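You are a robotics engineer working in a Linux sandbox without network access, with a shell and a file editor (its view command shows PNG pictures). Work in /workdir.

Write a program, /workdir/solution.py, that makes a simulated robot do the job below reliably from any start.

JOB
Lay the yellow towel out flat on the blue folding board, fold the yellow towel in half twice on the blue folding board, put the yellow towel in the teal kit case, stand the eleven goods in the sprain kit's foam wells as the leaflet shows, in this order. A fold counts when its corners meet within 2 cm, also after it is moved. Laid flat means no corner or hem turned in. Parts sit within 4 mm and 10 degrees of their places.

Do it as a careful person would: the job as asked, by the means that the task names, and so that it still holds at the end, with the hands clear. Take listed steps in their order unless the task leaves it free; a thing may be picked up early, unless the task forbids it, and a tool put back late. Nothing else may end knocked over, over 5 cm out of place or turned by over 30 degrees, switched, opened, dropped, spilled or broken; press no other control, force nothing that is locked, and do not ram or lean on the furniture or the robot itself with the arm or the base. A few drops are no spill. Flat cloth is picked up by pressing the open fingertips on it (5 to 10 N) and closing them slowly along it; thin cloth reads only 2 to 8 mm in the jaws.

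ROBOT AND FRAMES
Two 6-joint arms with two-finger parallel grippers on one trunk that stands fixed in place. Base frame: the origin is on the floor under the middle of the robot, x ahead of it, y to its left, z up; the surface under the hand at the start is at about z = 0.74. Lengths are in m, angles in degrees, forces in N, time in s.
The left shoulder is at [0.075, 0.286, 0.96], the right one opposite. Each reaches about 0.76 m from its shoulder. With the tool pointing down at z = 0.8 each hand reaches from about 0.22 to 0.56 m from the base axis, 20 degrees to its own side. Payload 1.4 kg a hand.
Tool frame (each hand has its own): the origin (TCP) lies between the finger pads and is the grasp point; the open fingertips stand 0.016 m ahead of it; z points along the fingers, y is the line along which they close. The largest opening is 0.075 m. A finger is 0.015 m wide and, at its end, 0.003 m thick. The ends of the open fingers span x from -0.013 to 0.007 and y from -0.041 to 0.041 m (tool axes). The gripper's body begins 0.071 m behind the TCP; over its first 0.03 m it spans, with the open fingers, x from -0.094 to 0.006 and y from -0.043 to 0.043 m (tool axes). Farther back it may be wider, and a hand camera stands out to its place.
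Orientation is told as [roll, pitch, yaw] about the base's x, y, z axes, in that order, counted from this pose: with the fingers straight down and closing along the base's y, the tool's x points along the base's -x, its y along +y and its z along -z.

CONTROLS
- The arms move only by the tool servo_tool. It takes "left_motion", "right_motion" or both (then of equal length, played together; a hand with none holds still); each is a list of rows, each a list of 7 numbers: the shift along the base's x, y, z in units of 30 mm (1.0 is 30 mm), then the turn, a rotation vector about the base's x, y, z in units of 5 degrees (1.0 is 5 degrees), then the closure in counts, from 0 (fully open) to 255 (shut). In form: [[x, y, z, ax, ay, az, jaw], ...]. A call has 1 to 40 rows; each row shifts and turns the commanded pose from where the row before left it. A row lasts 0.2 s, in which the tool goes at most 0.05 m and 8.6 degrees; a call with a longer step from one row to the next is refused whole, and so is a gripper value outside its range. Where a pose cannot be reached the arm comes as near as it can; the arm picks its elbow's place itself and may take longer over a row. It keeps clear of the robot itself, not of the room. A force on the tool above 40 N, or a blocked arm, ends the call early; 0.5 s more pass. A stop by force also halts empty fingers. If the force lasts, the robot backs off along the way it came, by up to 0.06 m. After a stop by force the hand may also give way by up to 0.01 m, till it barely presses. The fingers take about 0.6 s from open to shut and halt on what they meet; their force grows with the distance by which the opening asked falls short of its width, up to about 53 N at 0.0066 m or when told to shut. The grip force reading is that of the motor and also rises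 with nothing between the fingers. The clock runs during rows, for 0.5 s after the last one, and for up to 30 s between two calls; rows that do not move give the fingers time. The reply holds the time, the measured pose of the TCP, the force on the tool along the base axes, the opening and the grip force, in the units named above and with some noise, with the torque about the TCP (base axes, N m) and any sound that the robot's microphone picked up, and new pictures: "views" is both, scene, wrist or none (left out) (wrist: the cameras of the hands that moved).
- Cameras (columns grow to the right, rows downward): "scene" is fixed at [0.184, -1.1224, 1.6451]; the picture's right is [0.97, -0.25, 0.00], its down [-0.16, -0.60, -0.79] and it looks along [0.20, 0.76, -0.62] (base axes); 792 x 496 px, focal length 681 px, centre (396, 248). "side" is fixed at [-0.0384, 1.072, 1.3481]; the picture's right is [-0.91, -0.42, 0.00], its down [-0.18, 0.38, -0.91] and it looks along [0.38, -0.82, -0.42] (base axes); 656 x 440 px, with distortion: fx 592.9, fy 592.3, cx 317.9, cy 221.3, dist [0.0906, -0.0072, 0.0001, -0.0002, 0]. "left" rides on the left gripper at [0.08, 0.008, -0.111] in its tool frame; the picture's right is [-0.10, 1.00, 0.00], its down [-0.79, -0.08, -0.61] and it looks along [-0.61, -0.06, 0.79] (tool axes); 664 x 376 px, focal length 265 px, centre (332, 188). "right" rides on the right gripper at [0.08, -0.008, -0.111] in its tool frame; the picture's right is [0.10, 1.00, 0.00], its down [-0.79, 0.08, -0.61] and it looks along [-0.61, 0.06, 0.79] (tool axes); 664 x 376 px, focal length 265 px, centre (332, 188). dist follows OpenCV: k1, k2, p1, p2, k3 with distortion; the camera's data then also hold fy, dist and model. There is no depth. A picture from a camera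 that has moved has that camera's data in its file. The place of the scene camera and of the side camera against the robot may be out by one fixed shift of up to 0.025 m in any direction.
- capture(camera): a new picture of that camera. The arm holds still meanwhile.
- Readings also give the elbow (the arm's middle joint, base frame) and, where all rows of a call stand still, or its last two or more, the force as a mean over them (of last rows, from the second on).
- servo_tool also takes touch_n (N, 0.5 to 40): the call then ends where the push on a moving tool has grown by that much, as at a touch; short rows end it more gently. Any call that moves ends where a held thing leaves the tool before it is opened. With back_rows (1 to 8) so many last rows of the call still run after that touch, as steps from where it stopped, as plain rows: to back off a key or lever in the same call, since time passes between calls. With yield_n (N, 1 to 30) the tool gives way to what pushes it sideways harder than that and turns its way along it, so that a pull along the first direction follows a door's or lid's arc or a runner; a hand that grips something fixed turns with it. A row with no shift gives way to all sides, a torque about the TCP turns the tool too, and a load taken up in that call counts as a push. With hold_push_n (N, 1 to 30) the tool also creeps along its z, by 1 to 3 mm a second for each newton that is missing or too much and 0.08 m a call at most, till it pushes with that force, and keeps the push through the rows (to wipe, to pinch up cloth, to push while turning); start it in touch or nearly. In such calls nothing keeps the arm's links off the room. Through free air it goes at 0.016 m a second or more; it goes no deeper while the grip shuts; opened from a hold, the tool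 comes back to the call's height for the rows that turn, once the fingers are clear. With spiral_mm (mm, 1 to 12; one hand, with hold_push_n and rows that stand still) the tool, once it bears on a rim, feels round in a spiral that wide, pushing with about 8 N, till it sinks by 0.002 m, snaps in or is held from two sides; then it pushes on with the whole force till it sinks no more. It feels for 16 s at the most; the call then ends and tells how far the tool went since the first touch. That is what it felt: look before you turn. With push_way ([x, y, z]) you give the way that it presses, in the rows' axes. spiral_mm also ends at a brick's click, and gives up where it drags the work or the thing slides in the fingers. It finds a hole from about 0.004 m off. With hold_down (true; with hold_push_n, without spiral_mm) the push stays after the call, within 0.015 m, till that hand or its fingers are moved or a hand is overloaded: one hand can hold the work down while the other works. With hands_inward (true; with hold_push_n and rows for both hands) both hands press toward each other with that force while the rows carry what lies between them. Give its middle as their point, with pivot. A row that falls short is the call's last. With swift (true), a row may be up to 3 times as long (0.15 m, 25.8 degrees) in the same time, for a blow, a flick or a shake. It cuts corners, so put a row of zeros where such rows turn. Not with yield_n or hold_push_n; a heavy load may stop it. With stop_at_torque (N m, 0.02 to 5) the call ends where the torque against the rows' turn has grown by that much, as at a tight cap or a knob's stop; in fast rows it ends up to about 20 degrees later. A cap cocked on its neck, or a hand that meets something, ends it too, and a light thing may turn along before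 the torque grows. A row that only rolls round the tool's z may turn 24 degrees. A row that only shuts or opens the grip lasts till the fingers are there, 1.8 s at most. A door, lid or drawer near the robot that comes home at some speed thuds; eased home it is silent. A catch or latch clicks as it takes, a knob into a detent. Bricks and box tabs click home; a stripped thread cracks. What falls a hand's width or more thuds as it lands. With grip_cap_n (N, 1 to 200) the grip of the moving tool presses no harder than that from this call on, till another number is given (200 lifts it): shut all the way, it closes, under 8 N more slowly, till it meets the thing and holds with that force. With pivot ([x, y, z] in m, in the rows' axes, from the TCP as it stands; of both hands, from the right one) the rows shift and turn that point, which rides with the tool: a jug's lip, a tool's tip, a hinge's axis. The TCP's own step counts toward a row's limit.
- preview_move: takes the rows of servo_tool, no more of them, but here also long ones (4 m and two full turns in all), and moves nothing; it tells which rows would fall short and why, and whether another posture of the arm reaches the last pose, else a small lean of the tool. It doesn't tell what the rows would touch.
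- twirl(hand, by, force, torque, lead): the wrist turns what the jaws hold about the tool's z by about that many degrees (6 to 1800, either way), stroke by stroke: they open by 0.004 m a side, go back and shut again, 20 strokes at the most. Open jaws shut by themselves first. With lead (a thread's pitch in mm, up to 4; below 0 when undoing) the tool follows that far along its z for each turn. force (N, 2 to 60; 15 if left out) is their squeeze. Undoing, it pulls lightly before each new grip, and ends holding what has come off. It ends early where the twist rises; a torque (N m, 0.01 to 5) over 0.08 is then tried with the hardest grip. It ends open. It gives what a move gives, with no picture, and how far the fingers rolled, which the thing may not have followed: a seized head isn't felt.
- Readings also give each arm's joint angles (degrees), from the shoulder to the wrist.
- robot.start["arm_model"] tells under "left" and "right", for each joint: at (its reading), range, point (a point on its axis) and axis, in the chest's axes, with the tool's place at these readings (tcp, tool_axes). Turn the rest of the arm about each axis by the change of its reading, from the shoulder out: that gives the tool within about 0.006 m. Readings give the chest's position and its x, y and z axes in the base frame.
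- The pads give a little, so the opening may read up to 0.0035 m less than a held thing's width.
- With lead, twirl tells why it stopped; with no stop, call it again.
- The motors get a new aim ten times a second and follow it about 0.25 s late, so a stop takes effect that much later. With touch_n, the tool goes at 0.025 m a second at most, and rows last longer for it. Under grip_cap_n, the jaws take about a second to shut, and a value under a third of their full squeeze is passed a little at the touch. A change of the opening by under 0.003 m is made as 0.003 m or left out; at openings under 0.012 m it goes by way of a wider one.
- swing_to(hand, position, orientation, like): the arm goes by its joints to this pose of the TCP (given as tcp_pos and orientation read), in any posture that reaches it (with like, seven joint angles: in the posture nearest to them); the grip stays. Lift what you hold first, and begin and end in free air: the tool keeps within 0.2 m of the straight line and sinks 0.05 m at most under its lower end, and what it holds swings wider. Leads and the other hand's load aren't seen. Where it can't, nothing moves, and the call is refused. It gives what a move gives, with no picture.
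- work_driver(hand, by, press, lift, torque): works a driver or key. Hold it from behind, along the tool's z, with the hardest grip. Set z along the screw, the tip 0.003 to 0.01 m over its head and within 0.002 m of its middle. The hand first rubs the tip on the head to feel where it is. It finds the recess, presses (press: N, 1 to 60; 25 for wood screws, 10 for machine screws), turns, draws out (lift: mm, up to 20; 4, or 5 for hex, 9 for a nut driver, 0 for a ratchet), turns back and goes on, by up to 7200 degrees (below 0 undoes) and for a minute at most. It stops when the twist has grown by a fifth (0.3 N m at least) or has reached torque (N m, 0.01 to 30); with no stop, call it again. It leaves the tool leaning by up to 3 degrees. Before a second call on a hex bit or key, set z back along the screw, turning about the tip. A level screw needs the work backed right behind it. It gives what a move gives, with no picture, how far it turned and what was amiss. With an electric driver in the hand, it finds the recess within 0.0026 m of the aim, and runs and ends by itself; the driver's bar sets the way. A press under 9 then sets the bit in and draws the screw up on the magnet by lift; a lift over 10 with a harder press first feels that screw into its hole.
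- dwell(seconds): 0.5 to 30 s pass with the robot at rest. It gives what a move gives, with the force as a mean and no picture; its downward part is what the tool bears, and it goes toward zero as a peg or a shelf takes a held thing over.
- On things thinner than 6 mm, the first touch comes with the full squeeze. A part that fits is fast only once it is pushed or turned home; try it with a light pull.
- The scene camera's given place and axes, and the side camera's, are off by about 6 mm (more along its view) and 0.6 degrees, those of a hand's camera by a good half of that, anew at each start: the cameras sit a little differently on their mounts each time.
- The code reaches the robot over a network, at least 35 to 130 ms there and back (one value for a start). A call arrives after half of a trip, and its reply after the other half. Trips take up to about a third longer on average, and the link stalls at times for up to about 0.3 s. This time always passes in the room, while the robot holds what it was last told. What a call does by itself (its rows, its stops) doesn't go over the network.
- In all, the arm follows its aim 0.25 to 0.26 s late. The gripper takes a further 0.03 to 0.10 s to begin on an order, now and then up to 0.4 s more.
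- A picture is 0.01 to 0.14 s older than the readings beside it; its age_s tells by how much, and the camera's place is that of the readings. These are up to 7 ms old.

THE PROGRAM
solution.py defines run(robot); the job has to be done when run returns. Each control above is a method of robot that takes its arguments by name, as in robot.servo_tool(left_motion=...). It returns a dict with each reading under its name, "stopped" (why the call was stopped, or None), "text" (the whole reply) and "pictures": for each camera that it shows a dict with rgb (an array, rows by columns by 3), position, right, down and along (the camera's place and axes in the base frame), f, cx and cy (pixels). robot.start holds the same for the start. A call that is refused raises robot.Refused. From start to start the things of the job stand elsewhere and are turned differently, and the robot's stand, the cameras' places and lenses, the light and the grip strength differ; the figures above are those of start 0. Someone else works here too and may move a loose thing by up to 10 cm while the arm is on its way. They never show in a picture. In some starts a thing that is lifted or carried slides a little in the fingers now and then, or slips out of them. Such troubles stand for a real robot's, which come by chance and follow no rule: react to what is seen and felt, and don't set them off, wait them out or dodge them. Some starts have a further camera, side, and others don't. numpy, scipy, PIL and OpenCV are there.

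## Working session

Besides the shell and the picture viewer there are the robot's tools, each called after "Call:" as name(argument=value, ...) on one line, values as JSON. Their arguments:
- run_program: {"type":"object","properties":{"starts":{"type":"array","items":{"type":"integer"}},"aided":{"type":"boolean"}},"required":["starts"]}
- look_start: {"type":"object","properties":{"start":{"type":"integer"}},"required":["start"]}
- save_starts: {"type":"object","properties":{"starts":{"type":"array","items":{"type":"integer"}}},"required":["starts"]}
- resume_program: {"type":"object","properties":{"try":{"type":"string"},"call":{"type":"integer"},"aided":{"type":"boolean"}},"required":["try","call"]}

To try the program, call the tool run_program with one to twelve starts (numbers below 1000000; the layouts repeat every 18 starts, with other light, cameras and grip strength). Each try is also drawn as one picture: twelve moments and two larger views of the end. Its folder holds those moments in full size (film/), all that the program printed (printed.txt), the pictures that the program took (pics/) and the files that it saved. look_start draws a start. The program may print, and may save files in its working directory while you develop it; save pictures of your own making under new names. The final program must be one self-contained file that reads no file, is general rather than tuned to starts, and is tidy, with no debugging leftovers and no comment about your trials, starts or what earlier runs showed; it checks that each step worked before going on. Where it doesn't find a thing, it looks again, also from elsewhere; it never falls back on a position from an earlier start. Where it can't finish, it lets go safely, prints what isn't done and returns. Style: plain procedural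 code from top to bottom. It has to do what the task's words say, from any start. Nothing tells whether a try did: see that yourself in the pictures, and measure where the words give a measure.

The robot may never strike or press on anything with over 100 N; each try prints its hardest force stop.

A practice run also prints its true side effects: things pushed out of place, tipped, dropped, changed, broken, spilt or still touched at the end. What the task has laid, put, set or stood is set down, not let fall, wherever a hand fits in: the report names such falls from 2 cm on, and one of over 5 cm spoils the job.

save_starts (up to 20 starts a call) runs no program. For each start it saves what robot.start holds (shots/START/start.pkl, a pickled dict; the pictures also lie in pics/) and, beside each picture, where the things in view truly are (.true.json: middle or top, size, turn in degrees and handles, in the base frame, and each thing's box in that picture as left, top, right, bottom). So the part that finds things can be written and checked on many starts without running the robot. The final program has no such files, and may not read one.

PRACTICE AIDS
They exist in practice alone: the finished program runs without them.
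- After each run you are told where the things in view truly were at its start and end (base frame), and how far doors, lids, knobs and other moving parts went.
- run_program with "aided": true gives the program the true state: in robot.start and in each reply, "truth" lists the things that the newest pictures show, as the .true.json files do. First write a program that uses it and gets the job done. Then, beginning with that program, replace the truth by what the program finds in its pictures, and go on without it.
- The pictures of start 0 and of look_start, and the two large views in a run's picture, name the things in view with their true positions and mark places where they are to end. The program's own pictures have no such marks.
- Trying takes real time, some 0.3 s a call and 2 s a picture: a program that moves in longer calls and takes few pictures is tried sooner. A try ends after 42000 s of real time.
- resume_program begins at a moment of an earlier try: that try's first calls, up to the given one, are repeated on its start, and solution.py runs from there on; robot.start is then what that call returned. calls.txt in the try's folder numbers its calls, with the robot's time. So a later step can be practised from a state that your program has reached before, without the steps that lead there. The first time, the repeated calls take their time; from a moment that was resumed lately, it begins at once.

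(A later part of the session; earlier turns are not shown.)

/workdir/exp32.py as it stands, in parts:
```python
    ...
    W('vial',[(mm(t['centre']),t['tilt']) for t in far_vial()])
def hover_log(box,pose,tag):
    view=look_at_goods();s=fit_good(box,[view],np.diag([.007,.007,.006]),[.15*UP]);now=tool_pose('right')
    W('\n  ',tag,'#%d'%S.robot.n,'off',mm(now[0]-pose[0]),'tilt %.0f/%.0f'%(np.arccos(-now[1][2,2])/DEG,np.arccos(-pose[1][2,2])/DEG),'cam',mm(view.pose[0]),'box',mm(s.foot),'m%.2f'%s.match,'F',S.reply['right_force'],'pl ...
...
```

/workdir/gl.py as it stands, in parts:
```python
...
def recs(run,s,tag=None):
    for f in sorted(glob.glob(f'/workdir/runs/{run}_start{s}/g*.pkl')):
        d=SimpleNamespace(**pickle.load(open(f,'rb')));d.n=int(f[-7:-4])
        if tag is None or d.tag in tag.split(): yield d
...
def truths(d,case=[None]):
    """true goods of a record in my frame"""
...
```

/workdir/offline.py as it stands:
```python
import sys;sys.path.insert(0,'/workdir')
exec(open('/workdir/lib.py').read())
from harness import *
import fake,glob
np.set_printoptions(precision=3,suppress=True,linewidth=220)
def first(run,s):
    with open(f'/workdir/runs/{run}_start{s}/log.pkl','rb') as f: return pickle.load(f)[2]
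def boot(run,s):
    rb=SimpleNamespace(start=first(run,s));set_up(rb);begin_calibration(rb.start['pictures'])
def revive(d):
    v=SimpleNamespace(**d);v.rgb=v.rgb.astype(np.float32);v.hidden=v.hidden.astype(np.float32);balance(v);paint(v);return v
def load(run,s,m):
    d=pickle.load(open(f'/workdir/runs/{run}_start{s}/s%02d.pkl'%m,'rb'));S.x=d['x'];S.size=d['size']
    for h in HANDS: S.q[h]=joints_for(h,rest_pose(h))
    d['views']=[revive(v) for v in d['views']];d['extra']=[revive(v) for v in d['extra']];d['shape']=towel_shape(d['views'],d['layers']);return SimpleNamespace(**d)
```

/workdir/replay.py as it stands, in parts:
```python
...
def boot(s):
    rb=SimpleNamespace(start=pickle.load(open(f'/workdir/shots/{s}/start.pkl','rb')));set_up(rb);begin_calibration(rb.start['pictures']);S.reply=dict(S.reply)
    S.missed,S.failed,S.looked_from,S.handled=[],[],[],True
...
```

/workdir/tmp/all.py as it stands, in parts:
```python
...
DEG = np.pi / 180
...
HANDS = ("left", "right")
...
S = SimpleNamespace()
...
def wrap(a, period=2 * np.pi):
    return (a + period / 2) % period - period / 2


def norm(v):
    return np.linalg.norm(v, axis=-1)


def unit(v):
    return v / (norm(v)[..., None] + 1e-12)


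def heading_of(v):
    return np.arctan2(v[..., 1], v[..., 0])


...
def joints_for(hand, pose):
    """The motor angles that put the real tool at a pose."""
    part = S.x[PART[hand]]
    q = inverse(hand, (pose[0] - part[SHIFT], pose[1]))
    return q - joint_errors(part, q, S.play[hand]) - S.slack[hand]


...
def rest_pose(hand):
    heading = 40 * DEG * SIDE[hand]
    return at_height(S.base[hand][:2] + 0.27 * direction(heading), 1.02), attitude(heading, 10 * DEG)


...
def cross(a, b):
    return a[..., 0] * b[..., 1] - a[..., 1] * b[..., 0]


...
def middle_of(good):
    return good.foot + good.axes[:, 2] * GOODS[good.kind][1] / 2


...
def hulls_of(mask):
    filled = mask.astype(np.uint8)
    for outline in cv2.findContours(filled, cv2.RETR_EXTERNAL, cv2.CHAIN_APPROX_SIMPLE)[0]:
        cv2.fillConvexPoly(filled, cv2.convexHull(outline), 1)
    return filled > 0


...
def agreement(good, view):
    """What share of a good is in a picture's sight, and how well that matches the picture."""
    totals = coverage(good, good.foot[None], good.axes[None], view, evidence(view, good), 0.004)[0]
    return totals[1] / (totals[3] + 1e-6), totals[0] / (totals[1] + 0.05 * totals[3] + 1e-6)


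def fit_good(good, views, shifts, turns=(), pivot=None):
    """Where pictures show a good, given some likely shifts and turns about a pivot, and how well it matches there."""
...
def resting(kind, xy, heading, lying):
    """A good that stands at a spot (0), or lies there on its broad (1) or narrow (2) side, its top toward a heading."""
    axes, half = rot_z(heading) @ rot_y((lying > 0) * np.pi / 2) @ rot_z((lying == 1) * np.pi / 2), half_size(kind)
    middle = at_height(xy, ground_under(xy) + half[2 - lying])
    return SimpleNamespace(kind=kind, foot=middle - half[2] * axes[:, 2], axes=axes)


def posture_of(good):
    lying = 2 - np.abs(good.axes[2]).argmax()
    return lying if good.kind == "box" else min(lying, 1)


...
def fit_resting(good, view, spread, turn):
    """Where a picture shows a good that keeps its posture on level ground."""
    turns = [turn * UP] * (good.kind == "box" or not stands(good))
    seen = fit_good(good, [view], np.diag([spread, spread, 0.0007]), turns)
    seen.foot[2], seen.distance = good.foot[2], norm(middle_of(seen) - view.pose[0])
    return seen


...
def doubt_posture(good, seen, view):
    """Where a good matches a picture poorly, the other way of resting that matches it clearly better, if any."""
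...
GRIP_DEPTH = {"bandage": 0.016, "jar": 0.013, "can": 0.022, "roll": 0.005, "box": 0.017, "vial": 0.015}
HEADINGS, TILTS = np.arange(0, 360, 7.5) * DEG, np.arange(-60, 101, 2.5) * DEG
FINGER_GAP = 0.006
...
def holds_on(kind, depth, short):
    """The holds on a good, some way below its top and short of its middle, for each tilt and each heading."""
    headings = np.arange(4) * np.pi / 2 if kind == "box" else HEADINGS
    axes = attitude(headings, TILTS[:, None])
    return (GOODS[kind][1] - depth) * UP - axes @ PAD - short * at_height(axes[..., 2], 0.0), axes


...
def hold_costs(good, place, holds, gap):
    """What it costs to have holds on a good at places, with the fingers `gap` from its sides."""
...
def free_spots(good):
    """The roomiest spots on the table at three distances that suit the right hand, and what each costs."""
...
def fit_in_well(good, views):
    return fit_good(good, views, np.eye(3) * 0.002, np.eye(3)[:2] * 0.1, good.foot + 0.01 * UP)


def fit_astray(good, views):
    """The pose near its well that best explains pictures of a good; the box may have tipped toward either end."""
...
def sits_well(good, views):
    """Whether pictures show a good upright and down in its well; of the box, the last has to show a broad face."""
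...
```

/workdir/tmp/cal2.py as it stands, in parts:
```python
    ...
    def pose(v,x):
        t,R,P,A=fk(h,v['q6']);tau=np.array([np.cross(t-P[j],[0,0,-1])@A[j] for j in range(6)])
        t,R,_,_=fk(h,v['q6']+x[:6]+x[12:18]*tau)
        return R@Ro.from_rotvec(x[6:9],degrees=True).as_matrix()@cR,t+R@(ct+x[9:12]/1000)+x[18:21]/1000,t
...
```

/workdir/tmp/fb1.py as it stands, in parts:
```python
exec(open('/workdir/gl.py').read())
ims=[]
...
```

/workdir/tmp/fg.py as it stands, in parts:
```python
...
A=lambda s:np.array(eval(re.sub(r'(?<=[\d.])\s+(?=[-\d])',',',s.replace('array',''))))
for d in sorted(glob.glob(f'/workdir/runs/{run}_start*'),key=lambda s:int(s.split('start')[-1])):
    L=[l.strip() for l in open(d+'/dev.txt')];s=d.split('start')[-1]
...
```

View /workdir/tmp/a.png

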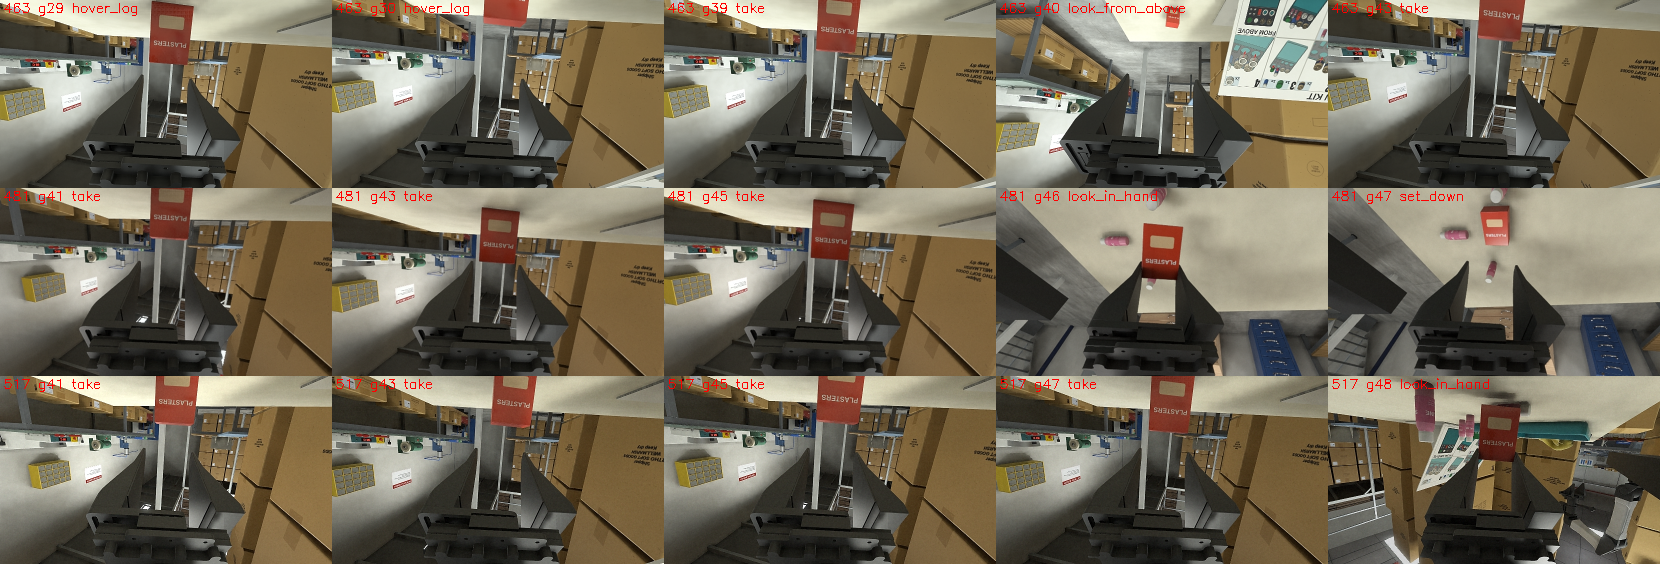

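```bash
cd /workdir && cat > tmp/fb2.py <<'EOF'
exec(open('/workdir/gl.py').read())
mm=lambda v:str((np.asarray(v)*1000).round().astype(int).tolist()).replace(', ',',')
for s,a,b in ((481,28,50),(517,40,64)):
    print('==',s)
    for d in recs('033',s):
        if a<=d.n<=b and d.tag!='hover_log':
            v=SimpleNamespace(**d.view) if isinstance(d.view,dict) else d.view
            print(d.n,d.tag,'#%d'%d.call,'tcp',mm(d.tool[0]),'z',d.tool[1][:,2].round(2),'cam',mm(v.pose[0]),[(mm(t['centre']),t['tilt']) for t in d.T if t['name'].endswith('vial')],'known',[mm(g.foot[:2]) for g in d.goods if g.kind=='vial' and g.well is None])
EOF
python3 tmp/fb2.py; uniq runs/033_start481/dev.txt | sed -n 24,28p; cat runs/033_start481/calls.txt | sed -n 155,170p | cut -c1-200
```

```text
== 481
28 take #105 tcp [637,-324,824] z [ 0.61  0.   -0.79] cam [502,-329,866] [('[548,-252,766]', 0), ('[411,-426,766]', 0), ('[640,-323,766]', 0), ('[476,-298,766]', 0)] known ['[410,-428]', '[475,-299]', '[547,-253]', '[639,-324]']
29 look_in_hand #110 tcp [383,-355,795] z [ 0.22  0.56 -0.8 ] cam [338,-482,838] [('[548,-252,766]', 0), ('[411,-426,766]', 0), ('[389,-345,778]', 2), ('[476,-298,766]', 0)] known ['[410,-428]', '[475,-299]', '[547,-253]', '[386,-349]']
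30 set_down #115 tcp [388,-357,826] z [ 0.24  0.55 -0.8 ] cam [340,-483,869] [('[548,-252,766]', 0), ('[411,-426,766]', 0), ('[391,-346,766]', 0), ('[476,-298,766]', 0)] known ['[410,-428]', '[475,-299]', '[547,-253]', '[389,-348]']
34 look_from_above #126 tcp [529,-418,1001] z [ 0.34 -0.43 -0.84] cam [442,-318,1053] [('[548,-252,766]', 0), ('[411,-426,766]', 0), ('[391,-346,766]', 0), ('[476,-298,766]', 0)] known ['[410,-428]', '[475,-299]', '[547,-253]', '[389,-350]']
36 look_from_above #132 tcp [529,-419,990] z [ 0.33 -0.42 -0.84] cam [442,-319,1044] [('[548,-252,766]', 0), ('[411,-426,766]', 0), ('[391,-346,766]', 0), ('[476,-298,766]', 0)] known ['[410,-428]', '[475,-299]', '[547,-253]', '[389,-350]']
40 look_from_above #144 tcp [522,-420,968] z [ 0.29 -0.41 -0.87] cam [439,-321,1028] [('[548,-252,766]', 0), ('[411,-426,766]', 0), ('[391,-346,766]', 0), ('[476,-298,766]', 0)] known ['[410,-428]', '[475,-299]', '[547,-253]', '[389,-350]']
41 take #147 tcp [757,-393,830] z [ 0.88 -0.25 -0.41] cam [622,-358,803] [('[548,-252,766]', 0), ('[411,-426,766]', 0), ('[391,-346,766]', 0), ('[476,-298,766]', 0)] known ['[410,-428]', '[475,-299]', '[547,-253]', '[389,-350]']
42 look_from_above #149 tcp [590,-403,960] z [ 0.58 -0.12 -0.8 ] cam [456,-384,1005] [('[548,-252,766]', 0), ('[411,-426,766]', 0), ('[367,-340,748]', 90), ('[476,-298,766]', 0)] known ['[410,-428]', '[475,-299]', '[547,-253]', '[389,-350]']
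43 take #151 tcp [756,-391,805] z [ 0.87 -0.18 -0.45] cam [617,-368,785] [('[548,-252,766]', 0), ('[411,-426,766]', 0), ('[367,-340,748]', 90), ('[476,-298,766]', 0)] known ['[410,-428]', '[475,-299]', '[547,-253]', '[389,-350]']
44 take #153 tcp [761,-392,809] z [ 0.88 -0.19 -0.44] cam [623,-368,787] [('[548,-252,766]', 0), ('[411,-426,766]', 0), ('[367,-340,748]', 90), ('[476,-298,766]', 0)] known ['[410,-428]', '[475,-299]', '[547,-253]', '[389,-350]']
45 take #155 tcp [762,-393,809] z [ 0.89 -0.19 -0.41] cam [624,-370,782] [('[548,-252,766]', 0), ('[411,-426,766]', 0), ('[367,-340,748]', 90), ('[476,-298,766]', 0)] known ['[410,-428]', '[475,-299]', '[547,-253]', '[389,-350]']
46 look_in_hand #165 tcp [475,-351,846] z [-0.26 -0.08 -0.96] cam [533,-266,942] [('[548,-252,766]', 0), ('[411,-426,766]', 0), ('[367,-340,748]', 90), ('[476,-298,766]', 0)] known ['[410,-428]', '[475,-299]', '[547,-253]', '[389,-350]']
47 set_down #170 tcp [464,-350,858] z [-0.27 -0.12 -0.96] cam [521,-261,952] [('[548,-252,766]', 0), ('[411,-426,766]', 0), ('[367,-340,748]', 90), ('[476,-298,766]', 0)] known ['[410,-428]', '[475,-299]', '[547,-253]', '[389,-350]']
48 look_from_above #172 tcp [446,-283,940] z [-0.    0.09 -1.  ] cam [442,-211,1063] [('[548,-252,766]', 0), ('[411,-426,766]', 0), ('[367,-340,748]', 90), ('[476,-298,766]', 0)] known ['[410,-428]', '[471,-298]', '[547,-253]']
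49 take #174 tcp [452,-350,782] z [ 0.22  0.69 -0.69] cam [415,-484,803] [('[548,-252,766]', 0), ('[411,-426,766]', 0), ('[367,-340,748]', 90), ('[476,-298,766]', 0)] known ['[410,-428]', '[471,-298]', '[547,-253]', '[389,-345]']
50 take #176 tcp [447,-368,788] z [ 0.21  0.71 -0.68] cam [415,-503,807] [('[548,-252,766]', 0), ('[411,-426,766]', 0), ('[367,-340,748]', 90), ('[476,-298,766]', 0)] known ['[411,-430]', '[477,-300]', '[547,-253]', '[394,-352]']
== 517
40 look_from_above #149 tcp [529,-416,968] z [ 0.28 -0.4  -0.87] cam [446,-322,1030] [('[548,-252,766]', 0), ('[411,-426,766]', 0), ('[390,-345,766]', 0), ('[476,-298,766]', 0)] known ['[413,-429]', '[477,-300]', '[549,-254]', '[390,-350]']
41 take #152 tcp [761,-396,831] z [ 0.87 -0.27 -0.41] cam [628,-362,806] [('[548,-252,766]', 0), ('[411,-426,766]', 0), ('[390,-345,766]', 0), ('[476,-298,766]', 0)] known ['[413,-429]', '[477,-300]', '[549,-254]', '[390,-350]']
42 look_from_above #154 tcp [533,-386,1010] z [ 0.59 -0.12 -0.8 ] cam [401,-371,1054] [('[548,-252,766]', 0), ('[411,-426,766]', 0), ('[366,-344,748]', 90), ('[476,-298,766]', 0)] known ['[413,-429]', '[477,-300]', '[549,-254]', '[390,-350]']
43 take #156 tcp [760,-401,826] z [ 0.88 -0.17 -0.45] cam [623,-385,809] [('[548,-252,766]', 0), ('[411,-426,766]', 0), ('[366,-344,748]', 90), ('[476,-298,766]', 0)] known ['[413,-429]', '[477,-300]', '[549,-254]', '[390,-350]']
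44 take #158 tcp [753,-395,801] z [ 0.88 -0.11 -0.46] cam [615,-387,784] [('[548,-252,766]', 0), ('[411,-426,766]', 0), ('[366,-344,748]', 90), ('[476,-298,766]', 0)] known ['[413,-429]', '[477,-300]', '[549,-254]', '[390,-350]']
45 take #160 tcp [772,-397,829] z [ 0.88 -0.23 -0.4 ] cam [637,-371,803] [('[548,-252,766]', 0), ('[411,-426,766]', 0), ('[366,-344,748]', 90), ('[476,-298,766]', 0)] known ['[413,-429]', '[477,-300]', '[549,-254]', '[390,-350]']
46 look_from_above #162 tcp [608,-397,991] z [ 0.63 -0.11 -0.77] cam [475,-382,1029] [('[548,-252,766]', 0), ('[411,-426,766]', 0), ('[366,-344,748]', 90), ('[476,-298,766]', 0)] known ['[413,-429]', '[477,-300]', '[549,-254]', '[390,-350]']
47 take #164 tcp [764,-395,823] z [ 0.89 -0.19 -0.41] cam [628,-376,798] [('[548,-252,766]', 0), ('[411,-426,766]', 0), ('[366,-344,748]', 90), ('[476,-298,766]', 0)] known ['[413,-429]', '[477,-300]', '[549,-254]', '[390,-350]']
48 look_in_hand #170 tcp [355,-389,806] z [ 0.54  0.73 -0.43] cam [279,-505,785] [('[548,-252,766]', 0), ('[411,-426,766]', 0), ('[366,-344,748]', 90), ('[476,-298,766]', 0)] known ['[413,-429]', '[477,-300]', '[549,-254]', '[390,-350]']
49 set_down #175 tcp [354,-385,822] z [ 0.53  0.73 -0.43] cam [280,-502,799] [('[548,-252,766]', 0), ('[411,-426,766]', 0), ('[366,-344,748]', 90), ('[476,-298,766]', 0)] known ['[413,-429]', '[477,-300]', '[549,-254]', '[390,-350]']
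50 take #177 tcp [359,-376,825] z [ 0.28 -0.25 -0.93] cam [266,-308,902] [('[548,-252,766]', 0), ('[411,-426,766]', 0), ('[366,-344,748]', 90), ('[476,-298,766]', 0)] known ['[409,-429]', '[477,-300]', '[549,-254]', '[390,-350]']
51 take #179 tcp [359,-379,824] z [ 0.36  0.53 -0.77] cam [290,-495,860] [('[548,-252,766]', 0), ('[411,-426,766]', 0), ('[366,-344,748]', 90), ('[476,-298,766]', 0)] known ['[409,-429]', '[477,-300]', '[549,-254]', '[373,-345]']
52 look_in_hand #184 tcp [521,-113,820] z [ 0.1   0.54 -0.83] cam [528,-241,876] [('[548,-252,766]', 0), ('[411,-426,766]', 0), ('[366,-344,748]', 90), ('[476,-298,766]', 0)] known ['[410,-429]', '[477,-300]', '[549,-254]', '[373,-345]']
53 look_in_hand #187 tcp [521,-119,791] z [-0.01  0.65 -0.76] cam [535,-254,828] [('[548,-252,766]', 0), ('[411,-426,766]', 0), ('[366,-344,748]', 90), ('[476,-298,766]', 0)] known ['[410,-429]', '[477,-300]', '[549,-254]', '[373,-345]']
54 stand_goods #192 tcp [514,-122,820] z [-0.04  0.64 -0.77] cam [529,-256,857] [('[548,-252,766]', 0), ('[411,-426,766]', 0), ('[366,-344,748]', 90), ('[476,-298,766]', 0)] known ['[410,-429]', '[477,-300]', '[549,-254]', '[373,-345]']
55 take #194 tcp [550,-254,828] z [ 0.43  0.06 -0.9 ] cam [432,-280,898] [('[548,-252,766]', 0), ('[411,-426,766]', 0), ('[366,-344,748]', 90), ('[476,-298,766]', 0)] known ['[410,-429]', '[477,-300]', '[549,-254]', '[373,-345]']
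56 look_in_hand #199 tcp [537,-168,813] z [ 0.41  0.31 -0.86] cam [421,-216,874] [('[538,-160,793]', 15), ('[411,-426,766]', 0), ('[366,-344,748]', 90), ('[476,-298,766]', 0)] known ['[410,-429]', '[477,-300]', '[540,-156]', '[373,-345]']
57 look_in_hand #202 tcp [535,-155,791] z [ 0.43  0.12 -0.9 ] cam [419,-191,859] [('[536,-152,771]', 2), ('[411,-426,766]', 0), ('[366,-344,748]', 90), ('[476,-298,766]', 0)] known ['[410,-429]', '[477,-300]', '[539,-153]', '[373,-345]']
58 stand_goods #207 tcp [533,-156,820] z [ 0.4   0.11 -0.91] cam [418,-191,891] [('[538,-151,770]', 0), ('[411,-426,766]', 0), ('[366,-344,748]', 90), ('[476,-298,766]', 0)] known ['[410,-429]', '[477,-300]', '[373,-345]']
59 take #209 tcp [407,-429,824] z [ 0.33  0.09 -0.94] cam [301,-467,904] [('[538,-151,770]', 0), ('[411,-426,766]', 0), ('[366,-344,748]', 90), ('[476,-298,766]', 0)] known ['[410,-429]', '[477,-300]', '[373,-345]']
60 look_in_hand #214 tcp [541,-193,816] z [ 0.31  0.36 -0.88] cam [437,-257,883] [('[538,-151,770]', 0), ('[540,-183,795]', 15), ('[366,-344,748]', 90), ('[476,-298,766]', 0)] known ['[542,-179]', '[477,-300]']
61 look_in_hand #218 tcp [538,-187,793] z [ 0.34  0.16 -0.93] cam [432,-236,869] [('[538,-151,770]', 0), ('[538,-183,771]', 3), ('[366,-344,748]', 90), ('[476,-298,766]', 0)] known ['[540,-183]', '[477,-300]']
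62 stand_goods #223 tcp [535,-188,824] z [ 0.33  0.15 -0.93] cam [430,-236,901] [('[538,-151,770]', 0), ('[539,-182,770]', 0), ('[366,-344,748]', 90), ('[476,-298,766]', 0)] known ['[477,-300]']
63 look_from_above #225 tcp [328,-346,982] z [ 0.12 -0.1  -0.99] cam [250,-292,1083] [('[538,-151,770]', 0), ('[539,-182,770]', 0), ('[366,-344,748]', 90), ('[476,-298,766]', 0)] known ['[477,-300]']
64 take #227 tcp [477,-303,819] z [ 0.26 -0.01 -0.97] cam [371,-311,909] [('[538,-151,770]', 0), ('[539,-182,770]', 0), ('[366,-344,748]', 90), ('[476,-298,766]', 0)] known ['[477,-300]', '[392,-349]']
7via t-25 c0.5 g58 #204 see [0,1,0]0/0 w15 |11 [-1,0,0]15/15 |11 [-1,1,0]1/2 in =>  ok  [0,0,0]0/0 t434 r9 
8via t-19 c0.5 g62 #219 see [0,0,0]0/0 w15 |11 [-1,1,1]15/16 |10 [-1,0,1]2/2 in =>  ok  [-1,0,0]0/0 t463 r10 
9via t-14 c0.4 g66 #235 see [0,1,0]0/0 w15 |10 [0,0,-1]15/16 |10 [0,0,0]2/2 in =>  ok  [-1,1,0]0/0 t490 r11 
10via* t42 c1.5 g70 #251 see [-10,1,0]90/90 w12 |00 [-2,-2,10]1/1 
10via t-17 c0.9 g73 #263 see [2,2,0]0/0 w15 |10 [1,1,-1]15/16 |10 [1,1,-2]1/3 in =>  ok  [0,1,0]0/0 t551 r12 => box ok +1 [1,0,0]0/0 t557 r12 
155 319.4 s capture
156 321.8 s servo_tool
157 323.1 s servo_tool
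158 324.9 s servo_tool
159 334.0 s servo_tool
160 336.1 s servo_tool
161 336.9 s servo_tool
162 337.7 s servo_tool
163 338.5 s servo_tool
164 339.3 s servo_tool
165 339.3 s capture
166 340.5 s servo_tool
167 341.7 s servo_tool
168 343.3 s servo_tool
169 344.3 s servo_tool
170 344.4 s capture
```

```bash
cd /workdir && cat > tmp/fb3.py <<'EOF'
exec(open('/workdir/gl.py').read())
mm=lambda v:str((np.asarray(v)*1000).round().astype(int).tolist()).replace(', ',',')
# when does a good on the table first show as tipped?
for run in ('026','028','029','033'):
    for p in sorted(glob.glob(f'/workdir/runs/{run}_start*')):
        s=int(p.split('start')[-1]);n0=0;last=None
        for d in recs(run,s):
            ly=[t for t in d.T if t['name'].split()[-1] in GOODS and t.get('tilt',0)>45 and t['centre'][2]<.77]
            if len(ly)>n0: print(run,s,'g%d'%d.n,last and last.tag,'->',d.tag,[(t['name'].split()[-1],mm(t['centre']),t['tilt']) for t in ly],'from',last and mm(last.tool[0]),'to',mm(d.tool[0]))
            n0=max(n0,len(ly));last=d
EOF
python3 tmp/fb3.py
```

```text
026 28 g33 look_in_hand -> set_down [('jar', '[374,-387,759]', 89)] from [360,-402,798] to [361,-404,823]
029 77 g43 look_in_hand -> stand_goods [('box', '[450,-163,769]', 90)] from [448,-140,827] to [445,-141,845]
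033 103 g31 hover_log -> look_from_above [('vial', '[620,-321,748]', 90)] from [757,-391,790] to [534,-417,995]
033 481 g42 take -> look_from_above [('vial', '[367,-340,748]', 90)] from [757,-393,830] to [590,-403,960]
033 481 g47 look_in_hand -> set_down [('box', '[450,-346,751]', 90), ('vial', '[367,-340,748]', 90)] from [475,-351,846] to [464,-350,858]
033 517 g42 take -> look_from_above [('vial', '[366,-344,748]', 90)] from [761,-396,831] to [533,-386,1010]
```

```bash
cd /workdir && cat lib.py | head -20; cat > tmp/fb4.py <<'EOF'
exec(open('/workdir/gl.py').read())
mm=lambda v:str((np.asarray(v)*1000).round().astype(int).tolist()).replace(', ',',')
for s in (103,409,427,445,463,481,499,517):
    boot('033',s);R=list(recs('033',s));d=[d for d in R if len(d.filled)==6][0]
    S.x=d.x;S.goods=d.goods;S.missed=[];S.held=None;S.play['right']=np.array([1,1,1,-1,-1,1.])
    for h in HANDS: S.q[h]=joints_for(h,rest_pose(h))
    box=[g for g in S.goods if g.kind=='box'][0];T=[g for g in truths(d) if g.kind=='box'][0]
    print('==',s,'est',mm(box.foot),'%.0f'%(heading_of(box.axes[:,0])/DEG),'true',mm(T.foot),'%.0f'%(heading_of(T.axes[:,0])/DEG),'spots',mm(free_spots(box)[0][:,:2]))
    for dx in (0,.005,.01):
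        box.foot=T.foot+[dx,0,0];box.axes=T.axes;out=[]
        for depth,short in ((1,0),(.45,0),(.3,.009)):
            holds=holds_on('box',max(depth*GRIP_DEPTH['box'],.002),short);t=hold_costs(box,box,holds,FINGER_GAP)
            pl=np.min([hold_costs(box,resting('box',sp[:2],0,0),holds,.0025).min(1) for sp in free_spots(box)[0]],0)
            out.append(' '.join('%d:%.1f+%.1f'%(TILTS[i]/DEG,t[i].min(),pl[i]) for i in np.flatnonzero(np.isfinite(t.min(1)))))
        print('  ',dx,' | '.join(out))
EOF
python3 tmp/fb4.py
```

```text
import glob
SRC=''.join(open(f).read() for f in sorted(glob.glob('/workdir/src/[a-y]_*.py')))
open('/workdir/tmp/all.py','w').write(SRC)
exec(compile(SRC,'/workdir/tmp/all.py','exec'))
import os,sys
if '/runs/' not in os.getcwd() and os.path.exists('/workdir/tmp/a.png'): os.remove('/workdir/tmp/a.png')
== 103 est [772,-395,740] 74 true [771,-396,740] 75 spots [[360,-350],[390,-350],[480,-350]]
   0  | 65:1.5+0.3 67:2.0+1.2 | 62:1.0+0.0 65:0.7+0.1 67:1.1+0.7
   0.005  | 67:2.4+1.2 | 65:1.0+0.1 67:1.3+0.7
   0.01  |  | 67:1.6+0.7
== 409 est [778,-394,740] 72 true [773,-394,740] 75 spots [[360,-350],[390,-350],[480,-350]]
   0  | 65:1.5+0.1 67:1.8+0.9 | 62:1.1+0.0 65:0.7+0.0 67:0.9+0.5
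   0.005  | 67:2.2+0.9 | 65:1.0+0.0 67:1.2+0.5
   0.01  |  | 67:1.5+0.5
== 427 est [773,-394,740] 72 true [772,-394,740] 75 spots [[360,-350],[390,-350],[480,-350]]
   0  | 67:1.8+0.8 | 65:0.8+0.0 67:0.9+0.4 70:1.8+1.4
   0.005  | 67:2.3+0.8 | 65:1.2+0.0 67:1.2+0.4 70:2.0+1.4
   0.01  |  | 67:1.5+0.4 70:2.2+1.4
== 445 est [774,-400,740] 75 true [771,-399,740] 75 spots [[360,-350],[390,-350],[480,-350]]
   0  | 65:1.6+0.2 67:1.9+1.0 | 62:1.1+0.0 65:0.7+0.0 67:1.0+0.6
   0.005  | 67:2.3+1.0 | 65:1.1+0.0 67:1.3+0.6
   0.01  |  | 67:1.6+0.6
== 463 est [770,-395,740] 79 true [771,-396,740] 75 spots [[360,-350],[390,-350],[480,-350]]
   0  | 65:1.5+0.2 67:1.9+1.0 | 62:1.1+0.0 65:0.7+0.0 67:1.0+0.6
   0.005  | 67:2.3+1.0 | 65:1.0+0.0 67:1.2+0.6
   0.01  |  | 67:1.5+0.6
== 481 est [768,-392,740] 73 true [772,-395,740] 75 spots [[360,-350],[390,-350],[480,-350]]
   0  | 65:1.5+0.2 67:1.9+1.0 | 62:1.1+0.0 65:0.7+0.0 67:1.1+0.6
   0.005  | 67:2.3+1.0 | 65:1.0+0.0 67:1.3+0.6
   0.01  |  | 67:1.6+0.6
== 499 est [772,-395,740] 68 true [771,-395,740] 75 spots [[360,-350],[390,-350],[480,-350]]
   0  | 67:1.9+1.0 | 65:0.7+0.0 67:1.1+0.6
   0.005  | 67:2.4+1.0 | 65:1.1+0.0 67:1.3+0.6
   0.01  |  | 67:1.6+0.6
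== 517 est [773,-396,740] 69 true [774,-396,740] 75 spots [[360,-350],[390,-350],[480,-350]]
   0  | 65:1.4+0.2 67:1.8+1.0 | 62:1.0+0.0 65:0.7+0.0 67:1.0+0.6
   0.005  | 67:2.2+1.0 | 65:1.0+0.0 67:1.2+0.6
   0.01  |  | 67:1.5+0.6
```

```bash
cd /workdir && ls -t tmp/*.py | head -30; nproc; grep -l sits_well tmp/*.py | head; cat $(grep -l sits_well tmp/*.py | xargs ls -t | grep -v all.py | head -1)
```

```text
tmp/all.py
tmp/fb4.py
tmp/fb3.py
tmp/fb2.py
tmp/fb1.py
tmp/r2.py
tmp/r1.py
tmp/dryg.py
tmp/ex9.py
tmp/ex8.py
tmp/ex7.py
tmp/ex6.py
tmp/ex5.py
tmp/ex4.py
tmp/ex3.py
tmp/ex2.py
tmp/ex1.py
tmp/ed1.py
tmp/ins4.py
tmp/q9.py
tmp/hh.py
tmp/sw4.py
tmp/ins3.py
tmp/sw3.py
tmp/sw2.py
tmp/sw1.py
tmp/ins2.py
tmp/ins1.py
tmp/r74.py
tmp/q10.py
2
tmp/all.py
tmp/ed1.py
tmp/sw1.py
tmp/v7.py
import re
def sub(path,a,b):
    t=open(path).read();assert t.count(a)==1,(path,a,t.count(a));open(path,'w').write(t.replace(a,b))
G='src/g_goods.py';C='src/c_move.py';T='src/e_towel.py'
sub(C,'''def viewpoint(hand, points, lowest, tried=()):
    """A pose from which a hand's camera sees as many of the points as it can, closely and steeply."""''',
'''def viewpoint(hand, points, lowest, tried, face=UP):
    """A pose from which a hand's camera sees many of the points closely and steeply, and a face not just edge-on."""''')
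sub(C,'''    fit &= np.all([norm(places - place) > 0.04 for place in tried], 0)
''','''    fit &= np.all([norm(places - place) > 0.04 for place in tried], 0) & (np.abs(unit(cameras - middle) @ face) > 0.36)
''')
sub(C,'''def shifted(pose, shift):''','''def give_under(hand, push):
    """How far beyond what it touches a hand has to be aimed to push on that with a force."""
    slopes = jacobian(hand, S.q[hand])
    return slopes @ (push @ slopes / STIFFNESS)


def shifted(pose, shift):''')
sub(G,'''(-bias, -0.0015, 1), (0.002, -0.0045, 1),
''','''(-bias, -0.001, 1), (0.002, -0.0025, 1),
''')
sub(G,'''    return ways, hold_costs(good, place, holds, 0) + crowding(goods_gap(skin, good), 0.004) - 0.5 * sideways ** 2 + 0.5
''','''    failed = 0.7 * np.array([[S.failed.count((index, way))] for way in ways])
    costs = hold_costs(good, place, holds, 0) + crowding(goods_gap(skin, good), 0.004) + 0.5 * (1 - sideways ** 2)
    return ways, costs
''')
sub(G,'''    failed = 0.7 * np.array([[S.failed.count((index, way))] for way in ways])
''','')
sub(G,'''def look_from_above(points, tried, lowest=0.92):
    pose = viewpoint("right", points, lowest, tried)''','''def look_from_above(points, tried, lowest=0.92, face=UP):
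    pose = viewpoint("right", points, lowest, tried, face)''')
sub(G,'''    for doubt, turn in np.array([(good.doubt, 0.14), (11, 0.3)]) * (0.6 if good.kind == "roll" else 1):''',
'''    for doubt, turn in np.array([(good.doubt, 0.14), (11, 0.3)]) * {"roll": 0.6, "box": (1, 0.2)}.get(good.kind, 1):''')
t=open(G).read();i=t.index('def seat(index):');j=t.index('def stand_goods():')
t=t[:i]+'''def slide_in(index, way):
    """Dip the held good's low edge into a well, push it to the wall and stand it up; tells whether it is in."""
    good = S.held
    stops = [pose_at(place, good.hold) for place in entry(index, way)]
    glide({"right": stops[1:2]}, 0.006)
    settle({"right": stops[1]}, 0.002)
    shove = give_under("right", at_height(1.8 * direction(way + S.x[CASE][2]), -0.7))
    glide({"right": stops[2:3] + [shifted(stop, shove) for stop in stops[3:]]}, 0.005, free=False)
    check_hold()
    sunk = good.foot[2] < FOAM_Z - 0.005
    look_in_hand()
    return sunk and has_entered(good, index)


def seat(index):
    """Lower the held good into a well, trying other ways of leaning it; the box has one try for each grip."""
    good = S.held
    for _ in range(6):
        ways, costs = entry_costs(good, index, (good.hold[0][None], good.hold[1][None]))
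        costs = costs[:, 0] + [0.7 * S.failed.count((index, way)) for way in ways]
        if not np.isfinite(costs).any():
            break
        way = ways[costs.argmin()]
        cross_over(pose_at(entry(index, way)[0], good.hold), 0)
        if not shows_case(look_in_hand()):
            cross_over((at_height(tool_pose("right")[0], 0.94), tool_pose("right")[1]), 0)
            find_case("right")
            continue
        if norm(pose_at(entry(index, way)[0], good.hold)[0] - tool_pose("right")[0]) > 0.015:
            continue
        if slide_in(index, way):
            home = shifted(tool_pose("right"), min(FLOOR_Z - good.foot[2], 0) * UP)
            glide({"right": [home if stands(good) else pose_at(well_place(index), good.hold)]}, 0.005, free=False)
            release()
            vars(good).update(vars(well_place(index)), well=index)
            return S.filled.add(index)
        S.failed.append((index, way))
        pursue(paths_through({"right": [shifted(tool_pose("right"), 0.016 * UP)]}, 0.006), free=False)
        if good.kind == "box":
            break
    raise Missed("a good does not go into its well")


def fit_in_well(good, views):
    return fit_good(good, views, np.eye(3) * 0.002, np.eye(3)[:2] * 0.1, good.foot + 0.01 * UP)


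def fit_astray(good, views):
    """The pose near its well that best explains pictures of a good; the box may have tipped toward either end."""
    goods, fits = S.goods, []
    forget(good)
    for tip in (0, 50, -50, 80, -80) if good.kind == "box" else (0,):
        axes = good.axes @ rot_y(tip * DEG)
        foot = middle_of(good) + 0.004 * UP - axes[:, 2] * GOODS[good.kind][1] / 2
        start = SimpleNamespace(kind=good.kind, foot=foot, axes=axes)
        fits.append(fit_good(start, views, np.eye(3) * 0.006, np.eye(3)[:2] * [[0.2], [0.3]]))
    S.goods = goods
    return max(fits, key=lambda seen: seen.explained)


def sits_well(good, views):
    """Whether pictures show a good upright and down in its well; of the box, the last has to show a broad face."""
    seen = fit_in_well(good, views)
    off, sight = 2 * (middle_of(seen) - middle_of(good)) + good.foot - seen.foot, unit(good.foot - views[-1].pose[0])
    if good.kind == "box" and (abs(sight @ good.axes[:, 1]) < 0.25
                               or fit_astray(good, views[-1:]).explained > 1.07 * fit_in_well(good, views[-1:]).explained):
        return False
    leeway = 1.3 if len(views) > 1 else 1
    return (seen.shown > 0.3 and seen.match > 0.36 / leeway and abs(seen.foot[2] - FLOOR_Z) < 0.0042 * leeway
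            and seen.axes[2, 2] > np.cos((12 if good.kind == "roll" else 8) * DEG * leeway)
            and norm(off - sight * (off @ sight)) < 0.0048 * leeway)


def check_seated(good, view):
    """Make sure that a good sits in its well, looking from elsewhere if in doubt; if not, it counts as loose again."""
    views, tried, face = [view], [], good.axes[:, 1 if good.kind == "box" else 2]
    for _ in range(3):
        if sits_well(good, views):
            return
        tried += list(tool_pose("right")[0] + np.vstack([np.eye(3), -np.eye(3)]) * 0.04)
        views.append(look_from_above(at_height(patch(good.foot, 0.06), FOAM_Z + 0.02), tried, 0.88, face))
    if not sits_well(good, views[1:]):
        seen = fit_astray(good, views)
        S.filled.remove(good.well)
        vars(good).update(vars(seen), well=None, shifted=False, distance=0.0)
        if seen.match < 0.4:
            S.search = good.foot[:2]
            forget(good)


'''+t[j:]
open(G,'w').write(t)
sub(G,'S.search, S.handled, S.missed, S.looked_from = np.array([0.4, -0.3]), False, [], []','S.search, S.handled, S.missed, S.failed, S.looked_from = np.array([0.4, -0.3]), False, [], [], []')
sub(T,'{"right": (-0.0125, 0.0125), "left": (-0.001, 0.0115)}','{"right": (-0.0135, 0.0125), "left": (0.001, 0.0115)}')
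sub(T,'{"left": (-0.007, -0.002)}','{"left": (-0.0075, -0.0035)}')
sub(T,'(4, [2], 0.0165))','(4, [2], 0.016))')
```

```bash
cd /workdir && cat > tmp/fb5.py <<'EOF'
exec(open('/workdir/gl.py').read())
import copy
mm=lambda v:str((np.asarray(v)*1000).round().astype(int).tolist()).replace(', ',',')
old=pixels_in
def filled(view,colour):
    m=old(view,colour);return hulls_of(m) if colour=='red' else m
E={}
for s in (103,409,427,445,463,481,499,517):
    boot('033',s);truths.__defaults__[0][0]=None
    for d in recs('033',s):
        T=[g for g in truths(d) if g.kind=='box']
        if d.tag not in('take','hover_log') or not T or T[0].foot[0]<.7 or d.tool[0][0]<.7: continue
        S.x=d.x;T=T[0];row=[]
        for fill in (0,1):
            pixels_in=filled if fill else old
            v=revive(d.view)
            for zf in (.0007,.006):
                g=resting('box',T.foot[:2]+[-.004,.001],heading_of(T.axes[:,0])-.05,0);g.well=None;S.goods=[o for o in d.goods if o.kind!='box']+[g]
                seen=fit_good(g,[v],np.diag([.0065,.0065,zf]),[.15*UP]);z=seen.foot[2]-.74;seen.foot[2]=.74
                o=doubt_posture(g,seen,v) if zf>.001 else None
                row.append('%s z%d y%d m%.2f%s'%(mm(seen.foot[:2]-T.foot[:2]),z*1000,wrap(heading_of(seen.axes[:,0])-heading_of(T.axes[:,0]))/DEG,seen.match,' SWAP' if o else ''))
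                E.setdefault((fill,zf),[]).append([*(seen.foot[:2]-T.foot[:2])*1000,wrap(heading_of(seen.axes[:,0])-heading_of(T.axes[:,0]))/DEG,seen.match,bool(o)])
        if d.tag=='take': print(s,d.n,'cam z %d sh%.2f'%(v.pose[0][2]*1000,seen.shown),' | '.join(row))
for k,e in E.items(): e=np.array(e);print(k,len(e),e.mean(0),e.std(0))
EOF
timeout 560 python3 tmp/fb5.py
```

```text
103 38 cam z 794 sh0.96 [-1,0] z-2 y-4 m0.65 | [0,0] z-3 y-6 m0.65 | [-1,0] z-2 y-5 m0.92 | [-1,0] z-3 y-5 m0.92
103 39 cam z 752 sh1.00 [2,-1] z-2 y-9 m0.64 | [2,-1] z-2 y-4 m0.64 | [2,-1] z-2 y-4 m0.91 | [2,-1] z-2 y-2 m0.91
103 40 cam z 772 sh0.99 [4,-1] z-3 y-4 m0.64 | [4,0] z-3 y-1 m0.65 | [3,-1] z-3 y-10 m0.90 | [4,0] z-3 y-1 m0.91
103 43 cam z 788 sh1.00 [12,-1] z3 y1 m0.26 | [15,-2] z14 y-5 m0.65 | [11,-1] z4 y0 m0.53 | [15,-2] z14 y-5 m0.90
103 45 cam z 804 sh0.59 [-1,0] z-3 y-1 m0.77 | [-1,0] z-3 y-3 m0.77 | [-1,0] z-3 y-2 m0.89 | [-1,0] z-3 y-3 m0.89
103 46 cam z 780 sh1.00 [2,0] z-2 y0 m0.64 | [2,0] z-2 y0 m0.64 | [2,0] z-2 y0 m0.91 | [2,-1] z-2 y-7 m0.90
409 41 cam z 791 sh1.00 [1,1] z-3 y0 m0.66 | [1,1] z-3 y0 m0.66 | [0,1] z-2 y0 m0.90 | [1,1] z-3 y1 m0.92
409 42 cam z 763 sh1.00 [2,-2] z-3 y0 m0.65 | [3,-2] z-3 y-8 m0.65 | [2,-2] z-3 y0 m0.91 | [2,-2] z-3 y-7 m0.90
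409 43 cam z 758 sh0.99 [2,-2] z-3 y-3 m0.65 | [2,-2] z-3 y-4 m0.65 | [2,-2] z-3 y-3 m0.91 | [2,-2] z-3 y-3 m0.91
409 44 cam z 767 sh0.98 [2,1] z-2 y-3 m0.65 | [2,1] z-2 y-1 m0.65 | [2,1] z-2 y-3 m0.91 | [2,1] z-2 y-3 m0.91
427 39 cam z 795 sh0.64 [-1,-1] z-3 y-7 m0.65 | [-1,-1] z-3 y-4 m0.65 SWAP | [-1,-1] z-3 y-6 m0.90 | [-1,-1] z-3 y-9 m0.90
427 41 cam z 794 sh0.76 [-3,-1] z0 y-1 m0.38 | [-3,-1] z-9 y-2 m0.56 SWAP | [-3,-1] z0 y-1 m0.68 | [-3,-1] z-9 y-2 m0.91
427 43 cam z 782 sh1.00 [4,-5] z0 y-1 m0.65 | [4,-5] z0 y-1 m0.65 | [4,-5] z0 y-1 m0.91 | [4,-5] z0 y-1 m0.91
427 44 cam z 807 sh0.35 [-9,0] z-1 y-2 m0.72 | [-8,0] z-2 y0 m0.72 | [-8,0] z-1 y-1 m0.85 | [-8,0] z-1 y-1 m0.85
427 46 cam z 801 sh0.37 [-6,0] z0 y1 m0.26 | [-7,0] z-15 y0 m0.73 | [-7,0] z0 y0 m0.35 | [-8,0] z-15 y-2 m0.85
427 48 cam z 805 sh0.63 [-4,0] z0 y-1 m0.42 | [-5,0] z-13 y-1 m0.77 | [-6,0] z0 y0 m0.53 | [-5,0] z-13 y0 m0.89
445 41 cam z 789 sh1.00 [0,0] z-3 y1 m0.64 | [0,0] z-3 y1 m0.64 | [0,0] z-3 y2 m0.92 | [0,0] z-3 y1 m0.92
463 39 cam z 801 sh0.79 [-2,1] z-3 y1 m0.60 | [1,1] z-3 y-3 m0.60 SWAP | [-1,2] z-3 y5 m0.91 | [0,1] z-3 y-1 m0.91
463 41 cam z 786 sh1.00 [9,0] z5 y2 m0.26 | [14,-1] z16 y-2 m0.67 | [11,-1] z1 y0 m0.37 | [14,-1] z16 y-1 m0.90
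463 43 cam z 807 sh0.51 [-2,1] z-3 y-1 m0.82 | [-2,1] z-4 y0 m0.82 | [-2,1] z-3 y-1 m0.88 | [-1,1] z-4 y-1 m0.88
463 44 cam z 778 sh1.00 [0,0] z-4 y0 m0.66 | [0,0] z-4 y0 m0.66 | [0,0] z-4 y-8 m0.90 | [0,0] z-4 y-3 m0.91
481 41 cam z 802 sh0.77 [-3,0] z-3 y-6 m0.59 | [-3,0] z-3 y-6 m0.59 SWAP | [-12,0] z-2 y-12 m0.86 | [-5,0] z-3 y-7 m0.91
481 43 cam z 785 sh1.00 [1,0] z-1 y1 m0.64 | [2,0] z-1 y2 m0.65 | [1,0] z-1 y-2 m0.91 | [2,0] z-1 y-2 m0.92
481 44 cam z 786 sh1.00 [4,0] z-1 y1 m0.65 | [4,-1] z-1 y-4 m0.65 | [4,0] z-1 y2 m0.92 | [4,0] z-1 y2 m0.92
481 45 cam z 782 sh1.00 [2,-1] z-2 y2 m0.65 | [2,-2] z-2 y-5 m0.64 | [2,-2] z-2 y-4 m0.91 | [2,-2] z-2 y0 m0.92
499 32 cam z 804 sh0.35 [-7,1] z0 y5 m0.27 | [-8,1] z-13 y2 m0.74 | [-7,1] z0 y-1 m0.35 | [-7,1] z-13 y1 m0.85
499 34 cam z 796 sh1.00 [3,0] z-1 y0 m0.66 | [3,0] z-1 y0 m0.66 | [3,0] z-1 y0 m0.91 | [3,0] z-1 y0 m0.91
499 35 cam z 789 sh0.86 [1,-1] z-1 y-6 m0.60 | [0,-1] z-1 y-5 m0.60 | [1,-1] z-1 y0 m0.92 | [1,-1] z-1 y-6 m0.92
517 41 cam z 805 sh0.70 [-2,0] z-3 y-4 m0.65 | [-2,0] z-3 y-5 m0.65 SWAP | [-2,0] z-3 y-4 m0.91 | [-2,-1] z-3 y-6 m0.91
517 43 cam z 808 sh0.75 [-2,0] z0 y0 m0.48 | [-1,0] z-6 y0 m0.63 SWAP | [-2,0] z0 y0 m0.74 | [-2,0] z-6 y0 m0.91
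517 44 cam z 784 sh1.00 [0,-5] z-1 y0 m0.67 | [1,-5] z-1 y-1 m0.67 | [0,-5] z-1 y0 m0.90 | [1,-5] z-1 y-1 m0.91
517 45 cam z 802 sh0.62 [0,-1] z0 y0 m0.58 | [-1,-1] z-6 y-4 m0.74 SWAP | [1,-1] z0 y-6 m0.72 | [-1,-1] z-6 y-4 m0.90
517 47 cam z 798 sh0.87 [0,0] z-3 y-1 m0.63 | [0,0] z-3 y-1 m0.63 | [0,0] z-3 y-3 m0.91 | [1,0] z-3 y-3 m0.92
(0, 0.0007) 82 [ 0.621 -0.199 -2.162  0.62   0.   ] [3.187 1.076 3.35  0.135 0.   ]
(0, 0.006) 82 [ 0.88  -0.25  -2.735  0.661  0.146] [3.613 1.117 2.997 0.096 0.353]
(1, 0.0007) 82 [ 0.272 -0.172 -2.209  0.847  0.   ] [3.853 1.149 3.691 0.16  0.   ]
(1, 0.006) 82 [ 0.727 -0.25  -2.706  0.892  0.   ] [3.819 1.105 3.284 0.101 0.   ]
```

```bash
cd /workdir && cat > tmp/fb6.py <<'EOF'
exec(open('/workdir/gl.py').read())
import copy
mm=lambda v:str((np.asarray(v)*1000).round().astype(int).tolist()).replace(', ',',')
old=pixels_in
def filled(view,colour):
    m=old(view,colour);return hulls_of(m) if colour=='red' else m
OUT=[]
for run in sys.argv[1].split(','):
  for p in sorted(glob.glob(f'/workdir/runs/{run}_start*')):
    s=int(p.split('start')[-1])
    if not glob.glob(p+'/g0*.pkl'): continue
    boot(run,s);truths.__defaults__[0][0]=None;ns=0;nt=0
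    for d in recs(run,s):
        T=[g for g in truths(d) if g.kind=='box'];B=[g for g in d.goods if g.kind=='box']
        if not T or not B: continue
        T=T[0];B=B[0];S.x=d.x;S.goods=d.goods
        held=d.target is not None and d.target.kind=='box'
        what='hand' if held and d.tag=='look_in_hand' else 'well' if B.well is not None and ns<4 else 'table' if B.well is None and not held and T.centre[0]<.7 and (d.tag=='take' and norm((d.tool[0]-T.centre)[:2])<.04 or nt<2 and d.tag=='look_from_above') else None
        if not what: continue
        ns+=what=='well';row=dict(run=run,s=s,n=d.n,what=what,tag=d.tag,tilt=T.tilt,z=T.centre[2],res=[])
        for fill in (0,1):
            pixels_in=filled if fill else old
            v=revive(d.view);sh,m=agreement(B,v)
            if sh<.4: break
            if what=='hand':
                tcp,axes=d.tool;across,up=axes[:,1],B.axes[:,2]
                f=fit_good(B,[v],[.0015*2.5*up,.0011*2.5*np.cross(across,up),.002*across],[.028*across],tcp+axes@PAD)
                row['res'].append([*(middle_of(f)-T.centre)*1000,f.match])
            elif what=='well':
                sight=unit(B.foot-v.pose[0]);f=fit_in_well(B,[v])
                row['res'].append([sits_well(B,[v]),abs(sight@B.axes[:,1]),fit_astray(B,[v]).explained/f.explained,f.match])
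            else:
                nt+=fill;f=fit_resting(B,v,.007,.15);o=doubt_posture(B,f,v)
                row['res'].append([*(middle_of(f)-T.centre)[:2]*1000,wrap(heading_of(f.axes[:,0])-heading_of(T.axes[:,0]),np.pi)/DEG,f.match,bool(o),posture_of(B)])
        if len(row['res'])==2: OUT.append(row)
pickle.dump(OUT,open('/workdir/tmp/fb6_%s.pkl'%sys.argv[2],'wb'))
EOF
(timeout 570 python3 tmp/fb6.py 026,029 a > tmp/fb6a.txt 2>&1 &) ; timeout 570 python3 tmp/fb6.py 028,033 b; sleep 5; cat tmp/fb6a.txt; ls -la tmp/fb6_*
```

```text
Traceback (most recent call last):
  File "/workdir/tmp/fb6.py", line 12, in <module>
    boot(run,s);truths.__defaults__[0][0]=None;ns=0;nt=0
    ~~~~^^^^^^^
  File "<string>", line 9, in boot
  File "<string>", line 7, in first
FileNotFoundError: [Errno 2] No such file or directory: '/workdir/runs/026_start12/log.pkl'Traceback (most recent call last):
  File "/workdir/tmp/fb6.py", line 12, in <module>
    boot(run,s);truths.__defaults__[0][0]=None;ns=0;nt=0
    ~~~~^^^^^^^
  File "<string>", line 9, in boot
  File "<string>", line 7, in first
FileNotFoundError: [Errno 2] No such file or directory: '/workdir/runs/028_start65/log.pkl'
ls: cannot access 'tmp/fb6_*': No such file or directory
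```

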